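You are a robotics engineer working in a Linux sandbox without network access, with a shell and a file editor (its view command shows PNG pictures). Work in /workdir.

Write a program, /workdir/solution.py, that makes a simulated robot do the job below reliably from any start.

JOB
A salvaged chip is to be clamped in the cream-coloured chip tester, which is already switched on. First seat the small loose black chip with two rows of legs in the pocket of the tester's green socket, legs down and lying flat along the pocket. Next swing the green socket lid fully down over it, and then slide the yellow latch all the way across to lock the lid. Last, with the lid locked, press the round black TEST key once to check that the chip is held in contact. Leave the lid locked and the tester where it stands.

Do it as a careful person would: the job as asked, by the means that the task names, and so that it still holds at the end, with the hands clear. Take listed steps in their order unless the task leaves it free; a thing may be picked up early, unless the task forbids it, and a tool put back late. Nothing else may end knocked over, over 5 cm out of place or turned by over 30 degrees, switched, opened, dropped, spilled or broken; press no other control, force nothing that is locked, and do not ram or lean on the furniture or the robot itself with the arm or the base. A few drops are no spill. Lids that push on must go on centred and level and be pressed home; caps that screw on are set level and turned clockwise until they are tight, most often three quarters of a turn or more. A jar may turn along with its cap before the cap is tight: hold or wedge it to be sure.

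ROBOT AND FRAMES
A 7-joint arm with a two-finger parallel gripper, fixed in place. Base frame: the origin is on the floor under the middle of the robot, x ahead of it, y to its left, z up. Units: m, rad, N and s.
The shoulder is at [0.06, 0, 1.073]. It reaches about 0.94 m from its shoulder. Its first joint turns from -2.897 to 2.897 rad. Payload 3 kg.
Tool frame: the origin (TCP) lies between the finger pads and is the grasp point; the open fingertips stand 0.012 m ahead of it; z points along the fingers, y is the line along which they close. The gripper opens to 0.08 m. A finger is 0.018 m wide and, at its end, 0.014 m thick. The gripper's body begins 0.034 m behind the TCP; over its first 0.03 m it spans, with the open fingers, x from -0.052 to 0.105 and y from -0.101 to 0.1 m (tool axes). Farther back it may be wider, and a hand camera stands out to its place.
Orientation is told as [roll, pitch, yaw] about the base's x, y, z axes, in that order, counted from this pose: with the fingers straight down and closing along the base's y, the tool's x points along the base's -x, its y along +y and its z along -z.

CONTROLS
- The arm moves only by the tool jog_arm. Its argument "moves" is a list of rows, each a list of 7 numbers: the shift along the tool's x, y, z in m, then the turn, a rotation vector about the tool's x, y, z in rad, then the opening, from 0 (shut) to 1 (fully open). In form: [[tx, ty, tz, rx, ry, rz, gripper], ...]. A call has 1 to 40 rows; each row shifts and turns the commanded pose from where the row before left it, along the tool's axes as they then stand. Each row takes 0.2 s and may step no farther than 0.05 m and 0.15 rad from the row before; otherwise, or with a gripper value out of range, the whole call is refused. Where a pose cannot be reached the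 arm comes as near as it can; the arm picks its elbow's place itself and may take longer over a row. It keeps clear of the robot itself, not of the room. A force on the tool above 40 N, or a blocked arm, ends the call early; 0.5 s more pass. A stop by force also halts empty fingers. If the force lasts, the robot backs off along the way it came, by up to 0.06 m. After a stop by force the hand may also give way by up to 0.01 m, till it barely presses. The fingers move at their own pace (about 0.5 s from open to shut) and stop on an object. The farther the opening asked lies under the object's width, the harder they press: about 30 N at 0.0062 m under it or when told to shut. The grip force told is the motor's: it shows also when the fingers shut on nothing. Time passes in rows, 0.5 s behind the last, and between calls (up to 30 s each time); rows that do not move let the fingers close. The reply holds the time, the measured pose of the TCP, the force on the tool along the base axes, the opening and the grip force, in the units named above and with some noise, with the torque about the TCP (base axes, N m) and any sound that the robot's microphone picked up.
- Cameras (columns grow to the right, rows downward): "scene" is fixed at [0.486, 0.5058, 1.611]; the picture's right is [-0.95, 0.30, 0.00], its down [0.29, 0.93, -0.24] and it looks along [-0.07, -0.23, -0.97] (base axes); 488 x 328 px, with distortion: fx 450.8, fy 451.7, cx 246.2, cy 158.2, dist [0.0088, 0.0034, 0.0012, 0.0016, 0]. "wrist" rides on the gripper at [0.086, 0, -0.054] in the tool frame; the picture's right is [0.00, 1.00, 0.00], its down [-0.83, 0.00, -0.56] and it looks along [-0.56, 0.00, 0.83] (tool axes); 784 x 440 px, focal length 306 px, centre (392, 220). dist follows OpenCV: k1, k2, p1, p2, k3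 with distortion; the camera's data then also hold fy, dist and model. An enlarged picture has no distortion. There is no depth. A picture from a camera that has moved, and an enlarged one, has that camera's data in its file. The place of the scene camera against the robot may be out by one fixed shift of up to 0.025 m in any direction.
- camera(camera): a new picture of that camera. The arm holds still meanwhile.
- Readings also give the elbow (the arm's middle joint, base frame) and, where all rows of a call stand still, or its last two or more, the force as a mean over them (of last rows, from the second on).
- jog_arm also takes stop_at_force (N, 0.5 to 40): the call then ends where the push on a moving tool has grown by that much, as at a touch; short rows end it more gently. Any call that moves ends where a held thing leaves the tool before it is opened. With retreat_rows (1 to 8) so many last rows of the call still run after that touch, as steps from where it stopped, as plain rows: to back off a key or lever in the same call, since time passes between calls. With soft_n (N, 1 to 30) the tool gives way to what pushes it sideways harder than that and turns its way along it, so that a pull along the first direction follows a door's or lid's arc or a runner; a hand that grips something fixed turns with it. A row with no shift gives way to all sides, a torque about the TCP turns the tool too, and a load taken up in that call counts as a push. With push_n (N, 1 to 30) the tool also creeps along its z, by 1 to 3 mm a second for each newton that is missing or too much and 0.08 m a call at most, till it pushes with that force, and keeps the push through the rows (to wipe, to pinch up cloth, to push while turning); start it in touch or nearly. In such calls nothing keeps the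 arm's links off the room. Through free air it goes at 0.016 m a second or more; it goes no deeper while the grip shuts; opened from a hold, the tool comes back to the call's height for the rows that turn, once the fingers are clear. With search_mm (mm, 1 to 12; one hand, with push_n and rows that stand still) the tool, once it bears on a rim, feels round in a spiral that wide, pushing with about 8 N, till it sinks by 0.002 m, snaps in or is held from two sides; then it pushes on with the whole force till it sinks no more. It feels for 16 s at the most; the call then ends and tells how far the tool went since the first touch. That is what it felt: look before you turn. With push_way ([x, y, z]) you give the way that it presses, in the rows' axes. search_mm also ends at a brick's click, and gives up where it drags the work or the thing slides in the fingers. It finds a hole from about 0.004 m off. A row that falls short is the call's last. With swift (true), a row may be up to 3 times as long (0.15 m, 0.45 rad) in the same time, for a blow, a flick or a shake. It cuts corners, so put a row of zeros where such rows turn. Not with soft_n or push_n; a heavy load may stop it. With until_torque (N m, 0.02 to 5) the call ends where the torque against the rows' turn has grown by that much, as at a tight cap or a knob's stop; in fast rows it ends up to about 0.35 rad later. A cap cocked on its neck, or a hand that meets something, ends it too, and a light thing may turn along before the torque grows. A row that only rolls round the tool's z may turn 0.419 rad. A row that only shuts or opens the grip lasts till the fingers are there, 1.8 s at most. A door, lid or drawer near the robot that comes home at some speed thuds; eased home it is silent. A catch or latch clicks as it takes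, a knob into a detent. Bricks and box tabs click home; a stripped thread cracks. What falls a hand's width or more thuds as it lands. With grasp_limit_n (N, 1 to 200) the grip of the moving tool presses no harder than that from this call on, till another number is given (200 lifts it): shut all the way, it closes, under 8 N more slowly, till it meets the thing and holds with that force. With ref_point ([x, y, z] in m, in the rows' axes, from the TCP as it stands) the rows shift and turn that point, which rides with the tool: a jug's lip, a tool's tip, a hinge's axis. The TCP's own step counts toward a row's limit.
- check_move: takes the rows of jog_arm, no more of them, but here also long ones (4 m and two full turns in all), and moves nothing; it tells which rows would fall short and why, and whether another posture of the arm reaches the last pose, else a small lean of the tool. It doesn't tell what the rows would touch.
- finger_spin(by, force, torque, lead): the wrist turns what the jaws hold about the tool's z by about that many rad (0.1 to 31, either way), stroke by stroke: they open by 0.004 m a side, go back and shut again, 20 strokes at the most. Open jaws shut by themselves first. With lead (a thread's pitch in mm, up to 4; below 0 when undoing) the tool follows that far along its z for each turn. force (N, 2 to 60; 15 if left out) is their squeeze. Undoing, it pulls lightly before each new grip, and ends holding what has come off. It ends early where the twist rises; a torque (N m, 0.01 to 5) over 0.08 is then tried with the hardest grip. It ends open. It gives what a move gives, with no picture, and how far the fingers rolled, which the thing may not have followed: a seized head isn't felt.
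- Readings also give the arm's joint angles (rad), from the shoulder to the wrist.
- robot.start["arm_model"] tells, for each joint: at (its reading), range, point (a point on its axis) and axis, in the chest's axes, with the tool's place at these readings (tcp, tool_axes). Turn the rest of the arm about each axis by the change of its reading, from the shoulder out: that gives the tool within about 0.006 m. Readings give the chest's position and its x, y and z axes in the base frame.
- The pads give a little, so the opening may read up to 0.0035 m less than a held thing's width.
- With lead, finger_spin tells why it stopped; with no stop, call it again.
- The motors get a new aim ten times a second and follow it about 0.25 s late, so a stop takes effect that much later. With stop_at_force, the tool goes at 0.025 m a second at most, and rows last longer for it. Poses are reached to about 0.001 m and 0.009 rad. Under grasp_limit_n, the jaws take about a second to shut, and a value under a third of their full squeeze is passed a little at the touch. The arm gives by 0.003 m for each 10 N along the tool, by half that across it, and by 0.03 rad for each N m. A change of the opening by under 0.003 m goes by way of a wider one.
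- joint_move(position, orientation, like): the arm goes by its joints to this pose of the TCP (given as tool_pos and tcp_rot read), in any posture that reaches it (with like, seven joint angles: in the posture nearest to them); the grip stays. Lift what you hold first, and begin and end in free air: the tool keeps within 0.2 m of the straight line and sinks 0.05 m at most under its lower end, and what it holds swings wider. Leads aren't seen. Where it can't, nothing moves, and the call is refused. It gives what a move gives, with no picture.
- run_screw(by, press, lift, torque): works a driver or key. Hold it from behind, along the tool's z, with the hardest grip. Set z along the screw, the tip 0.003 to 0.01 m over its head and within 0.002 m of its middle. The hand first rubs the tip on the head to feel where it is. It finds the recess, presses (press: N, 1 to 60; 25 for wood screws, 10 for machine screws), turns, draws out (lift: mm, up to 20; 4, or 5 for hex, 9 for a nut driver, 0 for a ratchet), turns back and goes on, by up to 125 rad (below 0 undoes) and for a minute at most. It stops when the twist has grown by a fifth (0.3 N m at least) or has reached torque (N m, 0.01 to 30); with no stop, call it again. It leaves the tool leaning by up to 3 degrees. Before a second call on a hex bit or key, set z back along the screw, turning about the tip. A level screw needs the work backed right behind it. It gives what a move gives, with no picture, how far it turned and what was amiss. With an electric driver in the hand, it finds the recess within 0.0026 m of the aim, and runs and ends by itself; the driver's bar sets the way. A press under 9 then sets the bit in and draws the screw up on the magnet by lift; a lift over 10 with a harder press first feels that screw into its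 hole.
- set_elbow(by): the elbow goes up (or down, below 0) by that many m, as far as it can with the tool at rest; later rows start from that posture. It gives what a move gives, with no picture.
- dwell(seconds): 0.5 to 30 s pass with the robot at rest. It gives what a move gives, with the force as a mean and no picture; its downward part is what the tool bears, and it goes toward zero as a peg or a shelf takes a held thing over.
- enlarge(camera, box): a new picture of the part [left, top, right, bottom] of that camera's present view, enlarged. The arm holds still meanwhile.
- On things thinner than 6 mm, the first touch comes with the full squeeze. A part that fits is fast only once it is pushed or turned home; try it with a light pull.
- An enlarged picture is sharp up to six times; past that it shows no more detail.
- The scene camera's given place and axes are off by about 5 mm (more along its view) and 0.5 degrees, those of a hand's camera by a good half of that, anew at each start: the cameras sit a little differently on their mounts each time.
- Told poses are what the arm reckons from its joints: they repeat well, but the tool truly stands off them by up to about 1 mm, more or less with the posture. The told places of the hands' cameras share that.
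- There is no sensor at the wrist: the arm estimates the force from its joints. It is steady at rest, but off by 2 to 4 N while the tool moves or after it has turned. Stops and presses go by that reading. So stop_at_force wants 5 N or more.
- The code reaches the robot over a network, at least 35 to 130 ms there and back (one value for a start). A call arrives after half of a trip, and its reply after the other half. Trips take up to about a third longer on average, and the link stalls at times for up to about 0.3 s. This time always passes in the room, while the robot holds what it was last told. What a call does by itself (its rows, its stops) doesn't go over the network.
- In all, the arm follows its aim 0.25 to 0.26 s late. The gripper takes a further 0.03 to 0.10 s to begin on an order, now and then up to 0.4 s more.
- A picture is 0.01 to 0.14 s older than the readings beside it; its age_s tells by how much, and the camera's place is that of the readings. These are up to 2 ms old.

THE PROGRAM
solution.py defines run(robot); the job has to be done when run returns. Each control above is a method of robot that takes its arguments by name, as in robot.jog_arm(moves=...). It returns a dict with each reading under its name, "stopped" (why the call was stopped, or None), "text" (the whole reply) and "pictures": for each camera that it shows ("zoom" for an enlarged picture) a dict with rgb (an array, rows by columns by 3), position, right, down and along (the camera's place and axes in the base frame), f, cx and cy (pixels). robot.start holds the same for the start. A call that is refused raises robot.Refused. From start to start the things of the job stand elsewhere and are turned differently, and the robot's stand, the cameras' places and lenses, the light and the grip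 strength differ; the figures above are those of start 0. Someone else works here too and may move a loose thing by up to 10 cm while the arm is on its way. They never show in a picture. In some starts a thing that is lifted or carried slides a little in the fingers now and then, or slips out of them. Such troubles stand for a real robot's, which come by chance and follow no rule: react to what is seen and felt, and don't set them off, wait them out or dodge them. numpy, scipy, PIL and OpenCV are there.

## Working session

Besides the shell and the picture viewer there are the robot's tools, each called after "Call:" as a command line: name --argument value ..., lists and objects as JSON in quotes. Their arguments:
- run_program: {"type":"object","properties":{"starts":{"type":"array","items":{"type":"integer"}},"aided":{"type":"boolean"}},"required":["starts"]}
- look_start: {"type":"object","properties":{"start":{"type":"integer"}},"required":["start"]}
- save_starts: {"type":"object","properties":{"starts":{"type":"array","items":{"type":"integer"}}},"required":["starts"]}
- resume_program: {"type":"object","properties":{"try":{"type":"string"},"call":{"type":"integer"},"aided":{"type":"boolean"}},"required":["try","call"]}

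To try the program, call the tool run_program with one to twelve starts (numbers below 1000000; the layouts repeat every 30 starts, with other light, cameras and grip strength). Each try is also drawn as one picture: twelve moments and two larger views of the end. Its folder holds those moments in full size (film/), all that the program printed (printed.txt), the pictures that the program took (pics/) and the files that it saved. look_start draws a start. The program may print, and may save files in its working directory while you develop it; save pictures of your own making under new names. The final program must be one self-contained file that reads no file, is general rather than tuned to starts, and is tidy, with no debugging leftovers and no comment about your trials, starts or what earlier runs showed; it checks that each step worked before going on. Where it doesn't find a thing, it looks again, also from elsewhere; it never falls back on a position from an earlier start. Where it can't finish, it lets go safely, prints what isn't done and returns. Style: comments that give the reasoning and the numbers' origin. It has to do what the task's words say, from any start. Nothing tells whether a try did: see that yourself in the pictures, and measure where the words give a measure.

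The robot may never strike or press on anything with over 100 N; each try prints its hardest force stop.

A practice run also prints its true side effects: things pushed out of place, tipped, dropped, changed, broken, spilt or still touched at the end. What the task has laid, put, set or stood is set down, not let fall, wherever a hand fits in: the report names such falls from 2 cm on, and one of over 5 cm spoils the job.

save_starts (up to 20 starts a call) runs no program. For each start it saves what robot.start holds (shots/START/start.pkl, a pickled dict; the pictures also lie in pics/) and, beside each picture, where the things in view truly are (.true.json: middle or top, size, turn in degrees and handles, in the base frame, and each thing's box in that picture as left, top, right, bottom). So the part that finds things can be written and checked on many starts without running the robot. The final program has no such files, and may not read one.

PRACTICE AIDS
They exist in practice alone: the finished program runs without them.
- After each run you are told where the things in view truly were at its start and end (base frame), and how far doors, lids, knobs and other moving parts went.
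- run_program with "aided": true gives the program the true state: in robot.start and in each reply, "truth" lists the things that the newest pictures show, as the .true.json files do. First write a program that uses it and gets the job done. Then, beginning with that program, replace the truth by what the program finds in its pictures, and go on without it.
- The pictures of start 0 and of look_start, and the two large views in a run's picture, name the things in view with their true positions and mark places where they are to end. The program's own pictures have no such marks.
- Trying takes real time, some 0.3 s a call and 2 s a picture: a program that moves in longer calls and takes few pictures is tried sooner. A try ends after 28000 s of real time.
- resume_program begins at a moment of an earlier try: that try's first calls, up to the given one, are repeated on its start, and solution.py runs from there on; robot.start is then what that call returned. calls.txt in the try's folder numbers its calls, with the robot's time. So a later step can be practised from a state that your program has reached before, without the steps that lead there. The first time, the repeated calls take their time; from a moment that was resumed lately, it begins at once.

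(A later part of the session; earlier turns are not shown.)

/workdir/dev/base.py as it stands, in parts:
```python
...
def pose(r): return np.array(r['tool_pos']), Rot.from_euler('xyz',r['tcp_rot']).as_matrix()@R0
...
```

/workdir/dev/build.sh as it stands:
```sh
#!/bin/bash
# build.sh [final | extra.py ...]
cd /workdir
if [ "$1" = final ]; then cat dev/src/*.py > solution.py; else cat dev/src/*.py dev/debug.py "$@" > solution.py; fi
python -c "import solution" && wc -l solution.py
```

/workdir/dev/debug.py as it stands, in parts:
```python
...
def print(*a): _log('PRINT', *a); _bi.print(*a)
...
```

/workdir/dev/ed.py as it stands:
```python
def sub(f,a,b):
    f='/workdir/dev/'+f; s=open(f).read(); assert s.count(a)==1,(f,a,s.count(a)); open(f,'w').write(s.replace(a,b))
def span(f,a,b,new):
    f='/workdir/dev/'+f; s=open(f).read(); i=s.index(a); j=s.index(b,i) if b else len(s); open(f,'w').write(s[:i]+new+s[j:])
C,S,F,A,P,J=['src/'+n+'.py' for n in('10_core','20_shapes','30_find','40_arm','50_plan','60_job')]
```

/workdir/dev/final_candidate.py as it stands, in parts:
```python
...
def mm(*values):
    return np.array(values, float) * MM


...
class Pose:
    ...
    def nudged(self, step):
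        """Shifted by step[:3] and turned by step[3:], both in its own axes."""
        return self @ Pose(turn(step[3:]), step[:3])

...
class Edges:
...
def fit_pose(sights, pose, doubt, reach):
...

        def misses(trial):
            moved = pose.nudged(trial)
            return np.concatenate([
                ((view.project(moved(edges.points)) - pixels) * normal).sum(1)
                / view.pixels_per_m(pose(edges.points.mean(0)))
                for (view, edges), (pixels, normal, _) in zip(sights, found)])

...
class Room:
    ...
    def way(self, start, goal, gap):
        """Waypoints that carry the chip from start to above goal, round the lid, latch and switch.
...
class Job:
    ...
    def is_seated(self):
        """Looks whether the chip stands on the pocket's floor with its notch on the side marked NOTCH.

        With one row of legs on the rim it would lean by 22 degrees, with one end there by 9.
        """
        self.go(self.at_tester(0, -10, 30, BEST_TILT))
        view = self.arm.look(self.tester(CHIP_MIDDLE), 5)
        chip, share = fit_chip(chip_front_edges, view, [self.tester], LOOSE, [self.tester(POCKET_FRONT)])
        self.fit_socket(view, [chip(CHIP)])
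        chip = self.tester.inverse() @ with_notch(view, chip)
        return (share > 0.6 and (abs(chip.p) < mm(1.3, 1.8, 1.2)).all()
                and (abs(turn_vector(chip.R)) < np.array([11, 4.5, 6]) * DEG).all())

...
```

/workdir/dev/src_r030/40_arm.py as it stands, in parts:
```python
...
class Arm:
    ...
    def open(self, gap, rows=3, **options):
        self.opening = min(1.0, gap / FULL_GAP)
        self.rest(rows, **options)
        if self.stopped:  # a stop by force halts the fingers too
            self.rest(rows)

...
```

Call:
run_program --starts '[221,222,226,227,228,229,231,232,233,234,236,237]'

```text
start 221: the program ran to its end; ended at 147 s after 102 calls; force stops 0; side effects: none; picture: runs/034_start221/film.png
truly, at the start (base frame, m): logic chip middle [0.644, 0.492, 0.743], turned 100.0 degrees; test socket top [0.595, 0.35, 0.774], turned -90.0 degrees; test socket lid middle [0.617, 0.35, 0.806], turned to 100.0 degrees (shut 0.0, open 100.0); test socket latch middle [0.576, 0.383, 0.785], slid to 0.0 (shut 0.007, open 0.0); test key middle [0.538, 0.315, 0.776], slid to -0.0 (shut 0.0, open 0.002); chip tester switch middle [0.535, 0.375, 0.779], slid to 0.01 (shut 0.0, open 0.01); supply trimmer middle [0.596, 0.306, 0.777], turned to 120.0 degrees (shut 0.0, open 240.0); chip tester middle [0.59, 0.35, 0.763], turned -90.0 degrees
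truly, at the end (base frame, m): test socket top [0.595, 0.35, 0.774], turned -90.0 degrees; test socket lid middle [0.588, 0.35, 0.783], turned to -0.0 degrees (shut 0.0, open 100.0); test socket latch middle [0.576, 0.376, 0.785], slid to 0.007 (shut 0.007, open 0.0); test key middle [0.538, 0.315, 0.776], slid to -0.0 (shut 0.0, open 0.002); supply trimmer middle [0.596, 0.306, 0.777], turned to 120.0 degrees (shut 0.0, open 240.0); chip tester switch middle [0.535, 0.375, 0.779], slid to 0.01 (shut 0.0, open 0.01); chip tester middle [0.59, 0.35, 0.763], turned -90.0 degrees; hot plate dial middle [0.856, 0.25, 0.771], turned to 0.0 degrees (shut 0.0, open 180.0); small blue board middle [0.874, 0.415, 0.742], turned -84.0 degrees; spare circuit board middle [0.74, 0.645, 0.761], turned -90.0 degrees; dusty filter middle [0.928, 0.52, 0.848], turned -90.0 degrees; fume fan switch middle [0.905, 0.49, 0.759], slid to 0.0 (shut 0.0, open 0.01); perfboard middle [0.874, 0.55, 0.741], turned -90.0 degrees; hot plate middle [0.93, 0.29, 0.781], turned -90.0 degrees; fume fan middle [0.95, 0.52, 0.821], turned -90.0 degrees; green pump nozzle middle [0.729, 0.732, 0.75], turned -3.0 degrees
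truly, parts that move: test socket lid turns from 0 (shut) to 100 (open) degrees: 100 at the start, -0 to 100 on the way, -0 at the end; test socket latch slides from 7 (shut) to 0 (open) mm: 0 at the start, 0 to 7 on the way, 7 at the end; test key slides from 0 (shut) to 2 (open) mm: -0 at the start, -0 to -0 on the way, -0 at the end; chip tester switch slides from 0 (shut) to 10 (open) mm: 10 at the start, 10 to 10 on the way, 10 at the end; supply trimmer turns from 0 (shut) to 240 (open) degrees: 120 at the start, 120 to 120 on the way, 120 at the end; hot plate dial turns from 0 (shut) to 180 (open) degrees: 0 at the start, 0 to 0 on the way, 0 at the end; fume fan switch slides from 0 (shut) to 10 (open) mm: 0 at the start, 0 to 0 on the way, 0 at the end
Done: find the tester.
Done: seat the chip.
Done: shut the lid.
Done: lock the latch.
Done: check the contact with TEST.

start 222: the program ran to its end; ended at 144 s after 102 calls; force stops 0; side effects: none; picture: runs/034_start222/film.png
truly, at the start (base frame, m): logic chip middle [0.545, 0.678, 0.743], turned -60.0 degrees; test socket top [0.545, 0.35, 0.774], turned -90.0 degrees; test socket lid middle [0.567, 0.35, 0.806], turned to 100.0 degrees (shut 0.0, open 100.0); test socket latch middle [0.526, 0.383, 0.785], slid to 0.0 (shut 0.007, open 0.0); test key middle [0.488, 0.315, 0.776], slid to -0.0 (shut 0.0, open 0.002); supply trimmer middle [0.546, 0.306, 0.777], turned to 120.0 degrees (shut 0.0, open 240.0); chip tester switch middle [0.485, 0.375, 0.779], slid to 0.01 (shut 0.0, open 0.01); chip tester middle [0.54, 0.35, 0.763], turned -90.0 degrees
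truly, at the end (base frame, m): test socket top [0.545, 0.35, 0.774], turned -90.0 degrees; test socket lid middle [0.538, 0.35, 0.783], turned to -0.0 degrees (shut 0.0, open 100.0); test socket latch middle [0.526, 0.376, 0.785], slid to 0.007 (shut 0.007, open 0.0); test key middle [0.488, 0.315, 0.776], slid to -0.0 (shut 0.0, open 0.002); supply trimmer middle [0.546, 0.306, 0.777], turned to 120.0 degrees (shut 0.0, open 240.0); chip tester switch middle [0.485, 0.375, 0.779], slid to 0.01 (shut 0.0, open 0.01); chip tester middle [0.54, 0.35, 0.763], turned -90.0 degrees; hot plate dial middle [0.807, 0.25, 0.771], turned to 0.0 degrees (shut 0.0, open 180.0); small blue board middle [0.824, 0.415, 0.742], turned -84.0 degrees; spare circuit board middle [0.69, 0.645, 0.761], turned -90.0 degrees; dusty filter middle [0.878, 0.52, 0.848], turned -90.0 degrees; fume fan switch middle [0.855, 0.49, 0.759], slid to 0.0 (shut 0.0, open 0.01); hot plate middle [0.88, 0.29, 0.781], turned -90.0 degrees; perfboard middle [0.824, 0.55, 0.741], turned -90.0 degrees; fume fan middle [0.9, 0.52, 0.821], turned -90.0 degrees; green pump nozzle middle [0.679, 0.732, 0.75], turned -3.0 degrees
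truly, parts that move: test socket lid turns from 0 (shut) to 100 (open) degrees: 100 at the start, 0 to 100 on the way, -0 at the end; test socket latch slides from 7 (shut) to 0 (open) mm: 0 at the start, 0 to 7 on the way, 7 at the end; test key slides from 0 (shut) to 2 (open) mm: -0 at the start, -0 to -0 on the way, -0 at the end; supply trimmer turns from 0 (shut) to 240 (open) degrees: 120 at the start, 120 to 120 on the way, 120 at the end; chip tester switch slides from 0 (shut) to 10 (open) mm: 10 at the start, 10 to 10 on the way, 10 at the end; hot plate dial turns from 0 (shut) to 180 (open) degrees: 0 at the start, 0 to 0 on the way, 0 at the end; fume fan switch slides from 0 (shut) to 10 (open) mm: 0 at the start, 0 to 0 on the way, 0 at the end; green pump release button slides from 0 (shut) to 2 (open) mm: -0 at the start, -0 to -0 on the way, -0 at the end
Done: find the tester.
Done: seat the chip.
Done: shut the lid.
Done: lock the latch.
Done: check the contact with TEST.

start 226: the program ran to its end; ended at 179 s after 119 calls; force stops 0; side effects: none; picture: runs/034_start226/film.png
truly, at the start (base frame, m): logic chip middle [0.88, 0.093, 0.743], turned 39.0 degrees; test socket top [0.598, -0.173, 0.774], turned -135.0 degrees; test socket lid middle [0.613, -0.189, 0.806], turned to 100.0 degrees (shut 0.0, open 100.0); test socket latch middle [0.607, -0.136, 0.785], slid to 0.0 (shut 0.007, open 0.0); test key middle [0.532, -0.158, 0.776], slid to -0.0 (shut 0.0, open 0.002); chip tester switch middle [0.573, -0.113, 0.779], slid to 0.01 (shut 0.0, open 0.01); chip tester middle [0.594, -0.17, 0.763], turned -135.0 degrees; supply trimmer middle [0.567, -0.205, 0.777], turned to 120.0 degrees (shut 0.0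, open 240.0)
truly, at the end (base frame, m): test socket top [0.597, -0.174, 0.774], turned -135.0 degrees; test socket lid middle [0.592, -0.168, 0.783], turned to -0.0 degrees (shut 0.0, open 100.0); test socket latch middle [0.602, -0.142, 0.785], slid to 0.007 (shut 0.007, open 0.0); test key middle [0.532, -0.158, 0.776], slid to -0.0 (shut 0.0, open 0.002); supply trimmer middle [0.567, -0.205, 0.777], turned to 120.0 degrees (shut 0.0, open 240.0); chip tester switch middle [0.572, -0.113, 0.779], slid to 0.01 (shut 0.0, open 0.01); chip tester middle [0.594, -0.17, 0.763], turned -135.0 degrees; hot plate dial middle [0.712, -0.429, 0.771], turned to 0.0 degrees (shut 0.0, open 180.0); spare circuit board middle [0.909, -0.067, 0.761], turned -135.0 degrees; dusty filter middle [0.953, -0.288, 0.848], turned -135.0 degrees; fume fan switch middle [0.916, -0.293, 0.759], slid to 0.0 (shut 0.0, open 0.01); perfboard middle [0.936, -0.229, 0.741], turned -135.0 degrees; hot plate middle [0.792, -0.453, 0.781], turned -135.0 degrees; fume fan middle [0.969, -0.304, 0.821], turned -135.0 degrees; green pump nozzle middle [0.963, 0.002, 0.75], turned -48.0 degrees; hot plate cord middle [0.928, -0.43, 0.75]
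truly, parts that move: test socket lid turns from 0 (shut) to 100 (open) degrees: 100 at the start, 0 to 100 on the way, -0 at the end; test socket latch slides from 7 (shut) to 0 (open) mm: 0 at the start, 0 to 7 on the way, 7 at the end; test key slides from 0 (shut) to 2 (open) mm: -0 at the start, -0 to -0 on the way, -0 at the end; chip tester switch slides from 0 (shut) to 10 (open) mm: 10 at the start, 10 to 10 on the way, 10 at the end; supply trimmer turns from 0 (shut) to 240 (open) degrees: 120 at the start, 120 to 120 on the way, 120 at the end; hot plate dial turns from 0 (shut) to 180 (open) degrees: 0 at the start, 0 to 0 on the way, 0 at the end; green pump plunger slides from 0 (shut) to 26 (open) mm: -0 at the start, -0 to -0 on the way, -0 at the end; green pump release button slides from 0 (shut) to 2 (open) mm: -0 at the start, -0 to -0 on the way, -0 at the end
Done: find the tester.
Done: seat the chip.
Done: shut the lid.
Done: lock the latch.
Done: check the contact with TEST.

start 227: the program ran to its end; ended at 224 s after 145 calls; force stops 0; side effects: none; picture: runs/034_start227/film.png
truly, at the start (base frame, m): logic chip middle [0.882, -0.117, 0.743], turned -152.0 degrees; test socket top [0.668, -0.103, 0.774], turned -135.0 degrees; test socket lid middle [0.684, -0.118, 0.806], turned to 100.0 degrees (shut 0.0, open 100.0); test socket latch middle [0.678, -0.066, 0.785], slid to 0.0 (shut 0.007, open 0.0); test key middle [0.603, -0.087, 0.776], slid to -0.0 (shut 0.0, open 0.002); chip tester switch middle [0.643, -0.042, 0.779], slid to 0.01 (shut 0.0, open 0.01); supply trimmer middle [0.638, -0.134, 0.777], turned to 120.0 degrees (shut 0.0, open 240.0); chip tester middle [0.665, -0.099, 0.763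], turned -135.0 degrees
truly, at the end (base frame, m): test socket top [0.668, -0.102, 0.774], turned -135.0 degrees; test socket lid middle [0.663, -0.097, 0.783], turned to -0.0 degrees (shut 0.0, open 100.0); test socket latch middle [0.673, -0.071, 0.785], slid to 0.007 (shut 0.007, open 0.0); test key middle [0.603, -0.087, 0.776], slid to -0.0 (shut 0.0, open 0.002); supply trimmer middle [0.638, -0.134, 0.777], turned to 120.0 degrees (shut 0.0, open 240.0); chip tester switch middle [0.643, -0.042, 0.779], slid to 0.01 (shut 0.0, open 0.01); chip tester middle [0.665, -0.099, 0.763], turned -135.0 degrees; hot plate dial middle [0.782, -0.358, 0.771], turned to 0.0 degrees (shut 0.0, open 180.0); small blue board middle [0.911, -0.254, 0.742], turned -129.0 degrees; spare circuit board middle [0.979, 0.003, 0.761], turned -135.0 degrees; dusty filter middle [1.024, -0.217, 0.848], turned -135.0 degrees; fume fan switch middle [0.986, -0.223, 0.759], slid to 0.0 (shut 0.0, open 0.01); hot plate middle [0.863, -0.382, 0.781], turned -135.0 degrees; perfboard middle [1.007, -0.158, 0.741], turned -135.0 degrees; fume fan middle [1.039, -0.233, 0.821], turned -135.0 degrees; green pump nozzle middle [1.033, 0.073, 0.75], turned -48.0 degrees
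truly, parts that move: test socket lid turns from 0 (shut) to 100 (open) degrees: 100 at the start, -0 to 100 on the way, -0 at the end; test socket latch slides from 7 (shut) to 0 (open) mm: 0 at the start, 0 to 7 on the way, 7 at the end; test key slides from 0 (shut) to 2 (open) mm: -0 at the start, -0 to -0 on the way, -0 at the end; chip tester switch slides from 0 (shut) to 10 (open) mm: 10 at the start, 10 to 10 on the way, 10 at the end; supply trimmer turns from 0 (shut) to 240 (open) degrees: 120 at the start, 120 to 120 on the way, 120 at the end; hot plate dial turns from 0 (shut) to 180 (open) degrees: 0 at the start, 0 to 0 on the way, 0 at the end; fume fan switch slides from 0 (shut) to 10 (open) mm: 0 at the start, 0 to 0 on the way, 0 at the end
Done: find the tester.
Done: seat the chip.
Done: shut the lid.
Done: lock the latch.
Done: check the contact with TEST.

start 228: the program ran to its end; ended at 189 s after 124 calls; force stops 0; side effects: none; picture: runs/034_start228/film.png
truly, at the start (base frame, m): logic chip middle [0.674, 0.588, 0.743], turned -28.0 degrees; test socket top [0.595, 0.4, 0.774], turned -90.0 degrees; test socket lid middle [0.617, 0.4, 0.806], turned to 100.0 degrees (shut 0.0, open 100.0); test socket latch middle [0.576, 0.433, 0.785], slid to 0.0 (shut 0.007, open 0.0); test key middle [0.538, 0.365, 0.776], slid to -0.0 (shut 0.0, open 0.002); chip tester switch middle [0.535, 0.425, 0.779], slid to 0.01 (shut 0.0, open 0.01); supply trimmer middle [0.596, 0.356, 0.777], turned to 120.0 degrees (shut 0.0, open 240.0); chip tester middle [0.59, 0.4, 0.763], turned -90.0 degrees
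truly, at the end (base frame, m): test socket top [0.595, 0.4, 0.774], turned -90.0 degrees; test socket lid middle [0.587, 0.399, 0.783], turned to -0.0 degrees (shut 0.0, open 100.0); test socket latch middle [0.576, 0.425, 0.785], slid to 0.007 (shut 0.007, open 0.0); test key middle [0.538, 0.364, 0.776], slid to -0.0 (shut 0.0, open 0.002); supply trimmer middle [0.596, 0.356, 0.777], turned to 120.0 degrees (shut 0.0, open 240.0); chip tester switch middle [0.535, 0.424, 0.779], slid to 0.01 (shut 0.0, open 0.01); chip tester middle [0.59, 0.399, 0.763], turned -90.0 degrees; hot plate dial middle [0.856, 0.3, 0.771], turned to 0.0 degrees (shut 0.0, open 180.0); small blue board middle [0.874, 0.465, 0.742], turned -84.0 degrees; spare circuit board middle [0.74, 0.695, 0.761], turned -90.0 degrees; dusty filter middle [0.928, 0.57, 0.848], turned -90.0 degrees; fume fan switch middle [0.905, 0.54, 0.759], slid to 0.0 (shut 0.0, open 0.01); perfboard middle [0.874, 0.6, 0.741], turned -90.0 degrees; hot plate middle [0.93, 0.34, 0.781], turned -90.0 degrees; fume fan middle [0.95, 0.57, 0.821], turned -90.0 degrees; green pump nozzle middle [0.729, 0.782, 0.75], turned -3.0 degrees
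truly, parts that move: test socket lid turns from 0 (shut) to 100 (open) degrees: 100 at the start, -0 to 100 on the way, -0 at the end; test socket latch slides from 7 (shut) to 0 (open) mm: 0 at the start, 0 to 7 on the way, 7 at the end; test key slides from 0 (shut) to 2 (open) mm: -0 at the start, -0 to -0 on the way, -0 at the end; chip tester switch slides from 0 (shut) to 10 (open) mm: 10 at the start, 10 to 10 on the way, 10 at the end; supply trimmer turns from 0 (shut) to 240 (open) degrees: 120 at the start, 120 to 120 on the way, 120 at the end; hot plate dial turns from 0 (shut) to 180 (open) degrees: 0 at the start, 0 to 0 on the way, 0 at the end; fume fan switch slides from 0 (shut) to 10 (open) mm: 0 at the start, 0 to 0 on the way, 0 at the end
Done: find the tester.
Done: seat the chip.
Done: shut the lid.
Done: lock the latch.
Done: check the contact with TEST.

start 229: the program ran to its end; ended at 141 s after 97 calls; force stops 0; side effects: none; picture: runs/034_start229/film.png
truly, at the start (base frame, m): logic chip middle [0.668, 0.451, 0.743], turned -9.0 degrees; test socket top [0.645, 0.3, 0.774], turned -90.0 degrees; test socket lid middle [0.667, 0.3, 0.806], turned to 100.0 degrees (shut 0.0, open 100.0); test socket latch middle [0.626, 0.333, 0.785], slid to 0.0 (shut 0.007, open 0.0); test key middle [0.588, 0.265, 0.776], slid to -0.0 (shut 0.0, open 0.002); chip tester switch middle [0.585, 0.325, 0.779], slid to 0.01 (shut 0.0, open 0.01); supply trimmer middle [0.646, 0.256, 0.777], turned to 120.0 degrees (shut 0.0, open 240.0); chip tester middle [0.64, 0.3, 0.763], turned -90.0 degrees
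truly, at the end (base frame, m): test socket top [0.645, 0.299, 0.774], turned -90.0 degrees; test socket lid middle [0.638, 0.299, 0.783], turned to -0.0 degrees (shut 0.0, open 100.0); test socket latch middle [0.626, 0.325, 0.785], slid to 0.007 (shut 0.007, open 0.0); test key middle [0.588, 0.264, 0.776], slid to -0.0 (shut 0.0, open 0.002); supply trimmer middle [0.646, 0.255, 0.777], turned to 120.0 degrees (shut 0.0, open 240.0); chip tester switch middle [0.585, 0.324, 0.779], slid to 0.01 (shut 0.0, open 0.01); chip tester middle [0.64, 0.299, 0.763], turned -90.0 degrees; hot plate dial middle [0.907, 0.2, 0.771], turned to 0.0 degrees (shut 0.0, open 180.0); small blue board middle [0.924, 0.365, 0.742], turned -84.0 degrees; spare circuit board middle [0.79, 0.595, 0.761], turned -90.0 degrees; dusty filter middle [0.978, 0.47, 0.848], turned -90.0 degrees; fume fan switch middle [0.955, 0.44, 0.759], slid to 0.0 (shut 0.0, open 0.01); perfboard middle [0.924, 0.5, 0.741], turned -90.0 degrees; hot plate middle [0.98, 0.24, 0.781], turned -90.0 degrees; fume fan middle [1.0, 0.47, 0.821], turned -90.0 degrees; green pump nozzle middle [0.779, 0.682, 0.75], turned -3.0 degrees
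truly, parts that move: test socket lid turns from 0 (shut) to 100 (open) degrees: 100 at the start, -0 to 100 on the way, -0 at the end; test socket latch slides from 7 (shut) to 0 (open) mm: 0 at the start, 0 to 7 on the way, 7 at the end; test key slides from 0 (shut) to 2 (open) mm: -0 at the start, -0 to -0 on the way, -0 at the end; chip tester switch slides from 0 (shut) to 10 (open) mm: 10 at the start, 10 to 10 on the way, 10 at the end; supply trimmer turns from 0 (shut) to 240 (open) degrees: 120 at the start, 120 to 120 on the way, 120 at the end; hot plate dial turns from 0 (shut) to 180 (open) degrees: 0 at the start, 0 to 0 on the way, 0 at the end; fume fan switch slides from 0 (shut) to 10 (open) mm: 0 at the start, 0 to 0 on the way, 0 at the end
Done: find the tester.
Done: seat the chip.
Done: shut the lid.
Done: lock the latch.
Done: check the contact with TEST.

start 231: the program ran to its end; ended at 133 s after 90 calls; force stops 0; side effects: none; picture: runs/034_start231/film.png
truly, at the start (base frame, m): logic chip middle [0.741, 0.478, 0.743], turned -23.0 degrees; test socket top [0.545, 0.35, 0.774], turned -90.0 degrees; test socket lid middle [0.567, 0.35, 0.806], turned to 100.0 degrees (shut 0.0, open 100.0); test socket latch middle [0.526, 0.383, 0.785], slid to 0.0 (shut 0.007, open 0.0); test key middle [0.488, 0.315, 0.776], slid to -0.0 (shut 0.0, open 0.002); supply trimmer middle [0.546, 0.306, 0.777], turned to 120.0 degrees (shut 0.0, open 240.0); chip tester switch middle [0.485, 0.375, 0.779], slid to 0.01 (shut 0.0, open 0.01); chip tester middle [0.54, 0.35, 0.763], turned -90.0 degrees; black test lead middle [0.695, 0.017, 0.747]
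truly, at the end (base frame, m): test socket top [0.545, 0.349, 0.774], turned -90.0 degrees; test socket lid middle [0.538, 0.349, 0.783], turned to -0.0 degrees (shut 0.0, open 100.0); test socket latch middle [0.526, 0.375, 0.785], slid to 0.007 (shut 0.007, open 0.0); test key middle [0.488, 0.314, 0.776], slid to -0.0 (shut 0.0, open 0.002); supply trimmer middle [0.546, 0.305, 0.777], turned to 120.0 degrees (shut 0.0, open 240.0); chip tester switch middle [0.485, 0.374, 0.779], slid to 0.01 (shut 0.0, open 0.01); chip tester middle [0.54, 0.349, 0.763], turned -90.0 degrees; hot plate dial middle [0.807, 0.25, 0.771], turned to 0.0 degrees (shut 0.0, open 180.0); spare circuit board middle [0.69, 0.645, 0.761], turned -90.0 degrees; dusty filter middle [0.878, 0.52, 0.848], turned -90.0 degrees; fume fan switch middle [0.855, 0.49, 0.759], slid to 0.0 (shut 0.0, open 0.01); perfboard middle [0.824, 0.55, 0.741], turned -90.0 degrees; hot plate middle [0.88, 0.29, 0.781], turned -90.0 degrees; fume fan middle [0.9, 0.52, 0.821], turned -90.0 degrees; green pump nozzle middle [0.679, 0.732, 0.75], turned -3.0 degrees; hot plate cord middle [0.961, 0.402, 0.75]
truly, parts that move: test socket lid turns from 0 (shut) to 100 (open) degrees: 100 at the start, -0 to 100 on the way, -0 at the end; test socket latch slides from 7 (shut) to 0 (open) mm: 0 at the start, 0 to 7 on the way, 7 at the end; test key slides from 0 (shut) to 2 (open) mm: -0 at the start, -0 to -0 on the way, -0 at the end; supply trimmer turns from 0 (shut) to 240 (open) degrees: 120 at the start, 120 to 120 on the way, 120 at the end; chip tester switch slides from 0 (shut) to 10 (open) mm: 10 at the start, 10 to 10 on the way, 10 at the end; hot plate dial turns from 0 (shut) to 180 (open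) degrees: 0 at the start, 0 to 0 on the way, 0 at the end; fume fan switch slides from 0 (shut) to 10 (open) mm: 0 at the start, 0 to 0 on the way, 0 at the end
Done: find the tester.
Done: seat the chip.
Done: shut the lid.
Done: lock the latch.
Done: check the contact with TEST.

start 232: the program ran to its end; ended at 125 s after 88 calls; force stops 0; side effects: none; picture: runs/034_start232/film.png
truly, at the start (base frame, m): logic chip middle [0.504, 0.425, 0.743], turned 43.0 degrees; test socket top [0.645, 0.4, 0.774], turned -90.0 degrees; test socket lid middle [0.667, 0.4, 0.806], turned to 100.0 degrees (shut 0.0, open 100.0); test socket latch middle [0.626, 0.433, 0.785], slid to 0.0 (shut 0.007, open 0.0); test key middle [0.588, 0.365, 0.776], slid to -0.0 (shut 0.0, open 0.002); supply trimmer middle [0.646, 0.356, 0.777], turned to 120.0 degrees (shut 0.0, open 240.0); chip tester switch middle [0.585, 0.425, 0.779], slid to 0.01 (shut 0.0, open 0.01); black test lead middle [0.795, 0.068, 0.747]; chip tester middle [0.64, 0.4, 0.763], turned -90.0 degrees; red test lead middle [0.794, -0.018, 0.747]
truly, at the end (base frame, m): test socket top [0.645, 0.4, 0.774], turned -90.0 degrees; test socket lid middle [0.638, 0.4, 0.783], turned to -0.0 degrees (shut 0.0, open 100.0); test socket latch middle [0.626, 0.426, 0.785], slid to 0.007 (shut 0.007, open 0.0); test key middle [0.588, 0.365, 0.776], slid to -0.0 (shut 0.0, open 0.002); supply trimmer middle [0.646, 0.356, 0.777], turned to 120.0 degrees (shut 0.0, open 240.0); chip tester switch middle [0.585, 0.425, 0.779], slid to 0.01 (shut 0.0, open 0.01); chip tester middle [0.64, 0.4, 0.763], turned -90.0 degrees; hot plate dial middle [0.906, 0.3, 0.771], turned to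 0.0 degrees (shut 0.0, open 180.0); small blue board middle [0.924, 0.465, 0.742], turned -84.0 degrees; spare circuit board middle [0.79, 0.695, 0.761], turned -90.0 degrees; dusty filter middle [0.978, 0.57, 0.848], turned -90.0 degrees; fume fan switch middle [0.955, 0.54, 0.759], slid to 0.0 (shut 0.0, open 0.01); hot plate middle [0.98, 0.34, 0.781], turned -90.0 degrees; perfboard middle [0.924, 0.6, 0.741], turned -90.0 degrees; fume fan middle [1.0, 0.57, 0.821], turned -90.0 degrees; green pump nozzle middle [0.779, 0.782, 0.75], turned -3.0 degrees
truly, parts that move: test socket lid turns from 0 (shut) to 100 (open) degrees: 100 at the start, -0 to 100 on the way, -0 at the end; test socket latch slides from 7 (shut) to 0 (open) mm: 0 at the start, 0 to 7 on the way, 7 at the end; test key slides from 0 (shut) to 2 (open) mm: -0 at the start, -0 to -0 on the way, -0 at the end; supply trimmer turns from 0 (shut) to 240 (open) degrees: 120 at the start, 120 to 120 on the way, 120 at the end; chip tester switch slides from 0 (shut) to 10 (open) mm: 10 at the start, 10 to 10 on the way, 10 at the end; hot plate dial turns from 0 (shut) to 180 (open) degrees: 0 at the start, 0 to 0 on the way, 0 at the end; fume fan switch slides from 0 (shut) to 10 (open) mm: 0 at the start, 0 to 0 on the way, 0 at the end
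Done: find the tester.
Done: seat the chip.
Done: shut the lid.
Done: lock the latch.
Done: check the contact with TEST.

start 233: the program ran to its end; ended at 181 s after 119 calls; force stops 0; side effects: none; picture: runs/034_start233/film.png
truly, at the start (base frame, m): logic chip middle [0.561, 0.667, 0.743], turned 177.0 degrees; test socket top [0.545, 0.4, 0.774], turned -90.0 degrees; test socket lid middle [0.567, 0.4, 0.806], turned to 100.0 degrees (shut 0.0, open 100.0); test socket latch middle [0.526, 0.433, 0.785], slid to 0.0 (shut 0.007, open 0.0); test key middle [0.488, 0.365, 0.776], slid to -0.0 (shut 0.0, open 0.002); chip tester switch middle [0.485, 0.425, 0.779], slid to 0.01 (shut 0.0, open 0.01); supply trimmer middle [0.546, 0.356, 0.777], turned to 120.0 degrees (shut 0.0, open 240.0); chip tester middle [0.54, 0.4, 0.763], turned -90.0 degrees
truly, at the end (base frame, m): test socket top [0.545, 0.399, 0.774], turned -90.0 degrees; test socket lid middle [0.538, 0.399, 0.783], turned to -0.0 degrees (shut 0.0, open 100.0); test socket latch middle [0.526, 0.425, 0.785], slid to 0.007 (shut 0.007, open 0.0); test key middle [0.488, 0.364, 0.776], slid to -0.0 (shut 0.0, open 0.002); supply trimmer middle [0.546, 0.355, 0.777], turned to 120.0 degrees (shut 0.0, open 240.0); chip tester switch middle [0.485, 0.424, 0.779], slid to 0.01 (shut 0.0, open 0.01); chip tester middle [0.54, 0.399, 0.763], turned -90.0 degrees; hot plate dial middle [0.807, 0.3, 0.771], turned to 0.0 degrees (shut 0.0, open 180.0); small blue board middle [0.824, 0.465, 0.742], turned -84.0 degrees; spare circuit board middle [0.69, 0.695, 0.761], turned -90.0 degrees; dusty filter middle [0.878, 0.57, 0.848], turned -90.0 degrees; fume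 fan switch middle [0.855, 0.54, 0.759], slid to 0.0 (shut 0.0, open 0.01); perfboard middle [0.824, 0.6, 0.741], turned -90.0 degrees; hot plate middle [0.88, 0.34, 0.781], turned -90.0 degrees; fume fan middle [0.9, 0.57, 0.821], turned -90.0 degrees; green pump nozzle middle [0.679, 0.782, 0.75], turned -3.0 degrees
truly, parts that move: test socket lid turns from 0 (shut) to 100 (open) degrees: 100 at the start, -0 to 100 on the way, -0 at the end; test socket latch slides from 7 (shut) to 0 (open) mm: 0 at the start, 0 to 7 on the way, 7 at the end; test key slides from 0 (shut) to 2 (open) mm: -0 at the start, -0 to -0 on the way, -0 at the end; chip tester switch slides from 0 (shut) to 10 (open) mm: 10 at the start, 10 to 10 on the way, 10 at the end; supply trimmer turns from 0 (shut) to 240 (open) degrees: 120 at the start, 120 to 120 on the way, 120 at the end; hot plate dial turns from 0 (shut) to 180 (open) degrees: 0 at the start, 0 to 0 on the way, 0 at the end; fume fan switch slides from 0 (shut) to 10 (open) mm: 0 at the start, 0 to 0 on the way, 0 at the end; green pump release button slides from 0 (shut) to 2 (open) mm: -0 at the start, -0 to -0 on the way, -0 at the end
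Done: find the tester.
Done: seat the chip.
Done: shut the lid.
Done: lock the latch.
Done: check the contact with TEST.

start 234: the program ran to its end; ended at 160 s after 103 calls; force stops 0; side effects: none; picture: runs/034_start234/film.png
truly, at the start (base frame, m): logic chip middle [0.743, 0.347, 0.743], turned 102.0 degrees; test socket top [0.595, 0.3, 0.774], turned -90.0 degrees; test socket lid middle [0.617, 0.3, 0.806], turned to 100.0 degrees (shut 0.0, open 100.0); test socket latch middle [0.576, 0.333, 0.785], slid to 0.0 (shut 0.007, open 0.0); test key middle [0.538, 0.265, 0.776], slid to -0.0 (shut 0.0, open 0.002); black test lead middle [0.745, -0.032, 0.747]; supply trimmer middle [0.596, 0.256, 0.777], turned to 120.0 degrees (shut 0.0, open 240.0); red test lead middle [0.744, -0.118, 0.747]; used perfboard middle [0.69, -0.25, 0.741], turned -90.0 degrees; chip tester switch middle [0.535, 0.325, 0.779], slid to 0.01 (shut 0.0, open 0.01); chip tester middle [0.59, 0.3, 0.763], turned -90.0 degrees
truly, at the end (base frame, m): test socket top [0.595, 0.3, 0.774], turned -90.0 degrees; test socket lid middle [0.588, 0.3, 0.783], turned to -0.0 degrees (shut 0.0, open 100.0); test socket latch middle [0.576, 0.326, 0.785], slid to 0.007 (shut 0.007, open 0.0); test key middle [0.538, 0.264, 0.776], slid to -0.0 (shut 0.0, open 0.002); supply trimmer middle [0.596, 0.256, 0.777], turned to 120.0 degrees (shut 0.0, open 240.0); chip tester switch middle [0.535, 0.324, 0.779], slid to 0.01 (shut 0.0, open 0.01); chip tester middle [0.59, 0.3, 0.763], turned -90.0 degrees; hot plate dial middle [0.856, 0.2, 0.771], turned to 0.0 degrees (shut 0.0, open 180.0); spare circuit board middle [0.74, 0.595, 0.761], turned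 -90.0 degrees; dusty filter middle [0.928, 0.47, 0.848], turned -90.0 degrees; fume fan switch middle [0.905, 0.44, 0.759], slid to 0.0 (shut 0.0, open 0.01); hot plate middle [0.93, 0.24, 0.781], turned -90.0 degrees; perfboard middle [0.874, 0.5, 0.741], turned -90.0 degrees; fume fan middle [0.95, 0.47, 0.821], turned -90.0 degrees; green pump nozzle middle [0.729, 0.682, 0.75], turned -3.0 degrees; hot plate cord middle [1.011, 0.352, 0.75]
truly, parts that move: test socket lid turns from 0 (shut) to 100 (open) degrees: 100 at the start, -0 to 100 on the way, -0 at the end; test socket latch slides from 7 (shut) to 0 (open) mm: 0 at the start, 0 to 7 on the way, 7 at the end; test key slides from 0 (shut) to 2 (open) mm: -0 at the start, -0 to -0 on the way, -0 at the end; supply trimmer turns from 0 (shut) to 240 (open) degrees: 120 at the start, 120 to 120 on the way, 120 at the end; chip tester switch slides from 0 (shut) to 10 (open) mm: 10 at the start, 10 to 10 on the way, 10 at the end; hot plate dial turns from 0 (shut) to 180 (open) degrees: 0 at the start, 0 to 0 on the way, 0 at the end; fume fan switch slides from 0 (shut) to 10 (open) mm: 0 at the start, 0 to 0 on the way, 0 at the end
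Done: find the tester.
Once more: the chip no longer lies where it did.
Done: seat the chip.
Done: shut the lid.
Done: lock the latch.
Done: check the contact with TEST.

start 236: the program ran to its end; ended at 158 s after 115 calls; force stops 0; side effects: none; picture: runs/034_start236/film.png
truly, at the start (base frame, m): logic chip middle [0.611, 0.508, 0.743], turned -45.0 degrees; test socket top [0.595, 0.4, 0.774], turned -90.0 degrees; test socket lid middle [0.617, 0.4, 0.806], turned to 100.0 degrees (shut 0.0, open 100.0); test socket latch middle [0.576, 0.433, 0.785], slid to 0.0 (shut 0.007, open 0.0); test key middle [0.538, 0.365, 0.776], slid to -0.0 (shut 0.0, open 0.002); chip tester switch middle [0.535, 0.425, 0.779], slid to 0.01 (shut 0.0, open 0.01); supply trimmer middle [0.596, 0.356, 0.777], turned to 120.0 degrees (shut 0.0, open 240.0); chip tester middle [0.59, 0.4, 0.763], turned -90.0 degrees
truly, at the end (base frame, m): test socket top [0.595, 0.4, 0.774], turned -90.0 degrees; test socket lid middle [0.588, 0.4, 0.783], turned to -0.0 degrees (shut 0.0, open 100.0); test socket latch middle [0.576, 0.426, 0.785], slid to 0.007 (shut 0.007, open 0.0); test key middle [0.538, 0.365, 0.776], slid to -0.0 (shut 0.0, open 0.002); supply trimmer middle [0.596, 0.356, 0.777], turned to 120.0 degrees (shut 0.0, open 240.0); chip tester switch middle [0.535, 0.425, 0.779], slid to 0.01 (shut 0.0, open 0.01); chip tester middle [0.59, 0.4, 0.763], turned -90.0 degrees; hot plate dial middle [0.857, 0.3, 0.771], turned to 0.0 degrees (shut 0.0, open 180.0); small blue board middle [0.874, 0.465, 0.742], turned -84.0 degrees; spare circuit board middle [0.74, 0.695, 0.761], turned -90.0 degrees; dusty filter middle [0.928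, 0.57, 0.848], turned -90.0 degrees; fume fan switch middle [0.905, 0.54, 0.759], slid to 0.0 (shut 0.0, open 0.01); perfboard middle [0.874, 0.6, 0.741], turned -90.0 degrees; hot plate middle [0.93, 0.34, 0.781], turned -90.0 degrees; fume fan middle [0.95, 0.57, 0.821], turned -90.0 degrees; green pump nozzle middle [0.729, 0.782, 0.75], turned -3.0 degrees
truly, parts that move: test socket lid turns from 0 (shut) to 100 (open) degrees: 100 at the start, -0 to 100 on the way, -0 at the end; test socket latch slides from 7 (shut) to 0 (open) mm: 0 at the start, 0 to 7 on the way, 7 at the end; test key slides from 0 (shut) to 2 (open) mm: -0 at the start, -0 to -0 on the way, -0 at the end; chip tester switch slides from 0 (shut) to 10 (open) mm: 10 at the start, 10 to 10 on the way, 10 at the end; supply trimmer turns from 0 (shut) to 240 (open) degrees: 120 at the start, 120 to 120 on the way, 120 at the end; hot plate dial turns from 0 (shut) to 180 (open) degrees: 0 at the start, 0 to 0 on the way, 0 at the end; fume fan switch slides from 0 (shut) to 10 (open) mm: 0 at the start, 0 to 0 on the way, 0 at the end
Done: find the tester.
Once more: the chip no longer lies where it did.
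Done: seat the chip.
Done: shut the lid.
Done: lock the latch.
Done: check the contact with TEST.

start 237: the program ran to its end; ended at 240 s after 158 calls; force stops 0; side effects: none; picture: runs/034_start237/film.png
truly, at the start (base frame, m): logic chip middle [0.863, -0.114, 0.743], turned 139.0 degrees; test socket top [0.704, -0.138, 0.774], turned -135.0 degrees; test socket lid middle [0.719, -0.153, 0.806], turned to 100.0 degrees (shut 0.0, open 100.0); test socket latch middle [0.714, -0.101, 0.785], slid to 0.0 (shut 0.007, open 0.0); test key middle [0.639, -0.122, 0.776], slid to -0.0 (shut 0.0, open 0.002); black test lead middle [0.574, -0.479, 0.747]; red test lead middle [0.514, -0.539, 0.747]; used perfboard middle [0.382, -0.594, 0.741], turned -135.0 degrees; 1 amp fuse middle [0.453, -0.65, 0.747], turned -135.0 degrees; chip tester middle [0.7, -0.134, 0.763], turned -135.0 degrees; black probe middle [0.685, -0.544, 0.747], turned -135.0 degrees; chip tester switch middle [0.679, -0.078, 0.779], slid to 0.01 (shut 0.0, open 0.01); blown fuse middle [0.412, -0.688, 0.747], turned -135.0 degrees; red probe middle [0.579, -0.65, 0.747], turned -135.0 degrees; chip tray middle [0.446, -0.686, 0.746], turned -135.0 degrees
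truly, at the end (base frame, m): test socket top [0.704, -0.138, 0.774], turned -135.0 degrees; test socket lid middle [0.698, -0.132, 0.783], turned to -0.0 degrees (shut 0.0, open 100.0); test socket latch middle [0.709, -0.106, 0.785], slid to 0.007 (shut 0.007, open 0.0); test key middle [0.639, -0.122, 0.776], slid to -0.0 (shut 0.0, open 0.002); supply trimmer middle [0.673, -0.169, 0.777], turned to 120.0 degrees (shut 0.0, open 240.0); chip tester switch middle [0.679, -0.078, 0.779], slid to 0.01 (shut 0.0, open 0.01); chip tester middle [0.7, -0.134, 0.763], turned -135.0 degrees; hot plate dial middle [0.818, -0.393, 0.771], turned to 0.0 degrees (shut 0.0, open 180.0); small blue board middle [0.947, -0.289, 0.742], turned -129.0 degrees; spare circuit board middle [1.015, -0.032, 0.761], turned -135.0 degrees; dusty filter middle [1.059, -0.253, 0.848], turned -135.0 degrees; fume fan switch middle [1.022, -0.258, 0.759], slid to 0.0 (shut 0.0, open 0.01); hot plate middle [0.898, -0.417, 0.781], turned -135.0 degrees; perfboard middle [1.042, -0.194, 0.741], turned -135.0 degrees; fume fan middle [1.075, -0.268, 0.821], turned -135.0 degrees; green pump nozzle middle [1.069, 0.038, 0.75], turned -48.0 degrees
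truly, parts that move: test socket lid turns from 0 (shut) to 100 (open) degrees: 100 at the start, -0 to 100 on the way, -0 at the end; test socket latch slides from 7 (shut) to 0 (open) mm: 0 at the start, 0 to 7 on the way, 7 at the end; test key slides from 0 (shut) to 2 (open) mm: -0 at the start, -0 to -0 on the way, -0 at the end; chip tester switch slides from 0 (shut) to 10 (open) mm: 10 at the start, 10 to 10 on the way, 10 at the end; hot plate dial turns from 0 (shut) to 180 (open) degrees: 0 at the start, 0 to 0 on the way, 0 at the end; fume fan switch slides from 0 (shut) to 10 (open) mm: 0 at the start, 0 to 0 on the way, 0 at the end; supply trimmer turns from 0 (shut) to 240 (open) degrees: 120 at the start, 120 to 120 on the way, 120 at the end
Done: find the tester.
Once more: the chip has slipped out of the fingers.
Done: seat the chip.
Done: shut the lid.
Done: lock the latch.
Done: check the contact with TEST.
```

```bash
cd /workdir; python dev/ins.py 034 | cut -c1-200; cat > dev/margins.py <<'E'
import sys,glob,re,numpy as np
np.set_printoptions(precision=2,suppress=True,linewidth=200)
num=lambda s:np.array(re.findall(r'-?\d+\.?\d*(?:e-?\d+)?',s),float)
M={}
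for pat in sys.argv[1:]:
  for f in sorted(glob.glob(f'/workdir/runs/{pat}*/log.txt')):
    L=open(f).read().splitlines();n=f.split('/')[-2]
    ft=[num(l)[0] for l in L if l.startswith('= find_tester')]
    M.setdefault('scene match >.7',[]).append((ft[0],n));M.setdefault('wrist match >.65',[]).append((ft[1],n))
    M.setdefault('cam share >.8',[]).extend((num(l)[-1],n) for l in L if l.startswith('= camera'))
    mc=[num(l) for l in L if l.startswith('= middle_of')]
    if len(mc)>1:
        M.setdefault('lid y <4',[]).append((mc[0][1],n));M.setdefault('lid area>1000',[]).append((mc[0][3]*1e6,n))
        M.setdefault('latch x >-30.5',[]).append((mc[-1][0],n));M.setdefault('latch area>50',[]).append((mc[-1][3]*1e6,n));M.setdefault('n colour',[]).append((len(mc),n))
    M.setdefault('n display',[]).append((sum(l.startswith('= read_d') for l in L),n))
for k,v in M.items():
    v.sort();print(k,len(v),np.array([x[0] for x in v[:3]+v[-3:]]),v[0][1],v[-1][1])
E
python dev/margins.py 022 023 029 033 034
```

```text
start221 IN x-0.33..-0.33 y-0.04..-0.04 n19 | True[-0.5  0.11 0.16 -0.25 -0.1  0.16 0.93]
start222 IN x-0.19..-0.19 y-0.47..-0.47 n21 | True[ 0.02 -0.92 0.61 -0.75 -1.74 -2.35 0.92]
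start226 IN x-0.24..-0.14 y-0.35..-0.28 n8 | True[-0.04 -0.71 0.51 -0.67 -0.85 -1.3  0.89]
start227 IN x0.36..0.36 y-0.30..-0.30 n6 | True[ 0.36 -0.28 0.25 -0.48 -0.15 0.1  0.87]
start228 IN x0.02..0.02 y-0.24..-0.24 n11 | True[-0.02 0.39 0.11 -0.24 -0.64 -0.59 0.94]
start229 IN x0.38..0.48 y-0.12..0.08 n16 | True[ 0.29 -0.84 0.14 -0.49 -0.59 -0.3  0.82]
start231 IN x0.05..0.15 y-0.58..-0.58 n9 | True[ 0.39 0.15 0.2 -0.14 0.35 0.17 0.91]
start232 IN x-0.35..-0.15 y-0.45..-0.25 n8 | True[-0.16 -1.07 0.57 -1.06 -1.25 -1.34 0.89]
start233 IN x-0.62..-0.52 y-0.53..-0.50 n7 | True[ 0.23 -1.02 0.75 -0.81 -1.67 -2.12 0.88]
start234 IN x-0.38..-0.18 y0.13..0.13 n8 | True[-0.24 -1.32 0.94 -0.97 -0.87 -1.3  0.85]
start236 IN x-0.13..-0.13 y-0.51..-0.51 n19 | True[-0.33 -0.83 0.91 -0.55 1.55 2.64 0.93]
start237 False[ -0.19 -3.68  0.87 -19.16  0.81  1.97  0.37] | IN x-0.07..-0.07 y-0.33..-0.33 n10 | True[-0.08 -0.4 -0.12 -0.19 0.96 1.86 0.95]
scene match >.7 40 [0.79 0.83 0.83 0.9  0.9  0.9 ] 023_start115 029_start88
wrist match >.65 40 [0.77 0.77 0.77 0.83 0.84 0.84] 023_start32 033_start224
cam share >.8 40 [0.99 0.99 0.99 1.   1.   1.  ] 022_start44 034_start237
lid y <4 40 [-5.3 -5.2 -5.2 -4.4 -4.  -4. ] 034_start227 034_start229
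lid area>1000 40 [1991. 2002. 2007. 2091. 2102. 2110.] 034_start228 033_start211
latch x >-30.5 40 [-27.6 -27.6 -27.5 -26.1 -26.1 -26. ] 033_start224 023_start50
latch area>50 40 [131.5 131.5 134.  144.  145.7 150. ] 029_start63 022_start45
n colour 40 [2 2 2 2 2 2] 022_start31 034_start237
n display 40 [1 1 1 1 1 1] 022_start31 034_start237
```

```bash
cd /workdir && python - <<'E'
exec(open('dev/ed.py').read())
sub(J,"mm(1.3, 1.8, 1.2)","mm(1.3, 2.2, 1.6)")
sub(J,"""        With one row of legs on the rim it would lean by 22 degrees, with one end there by 9.
""","""        On the rim it would stand 3 mm higher; with one row of legs there it would lean by 22 degrees,
        and with one end there by 9. The limits lie about half way.
""")
sub(C,"""        def misses(trial):
            moved = pose.nudged(trial)""","""        def misses(nudge):
            moved = pose.nudged(nudge)""")
E
dev/build.sh final && awk 'length>120' solution.py; python -m pyflakes solution.py 2>/dev/null; grep -n -i -E "start [0-9]|trial|earlier|debug|pickle|[^.]open\(|truth|plainness|paleness|ring_colours" solution.py; cp solution.py dev/final_candidate.py
```

```text
1428 solution.py
713:    def open(self, gap, rows=3, **options):
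```

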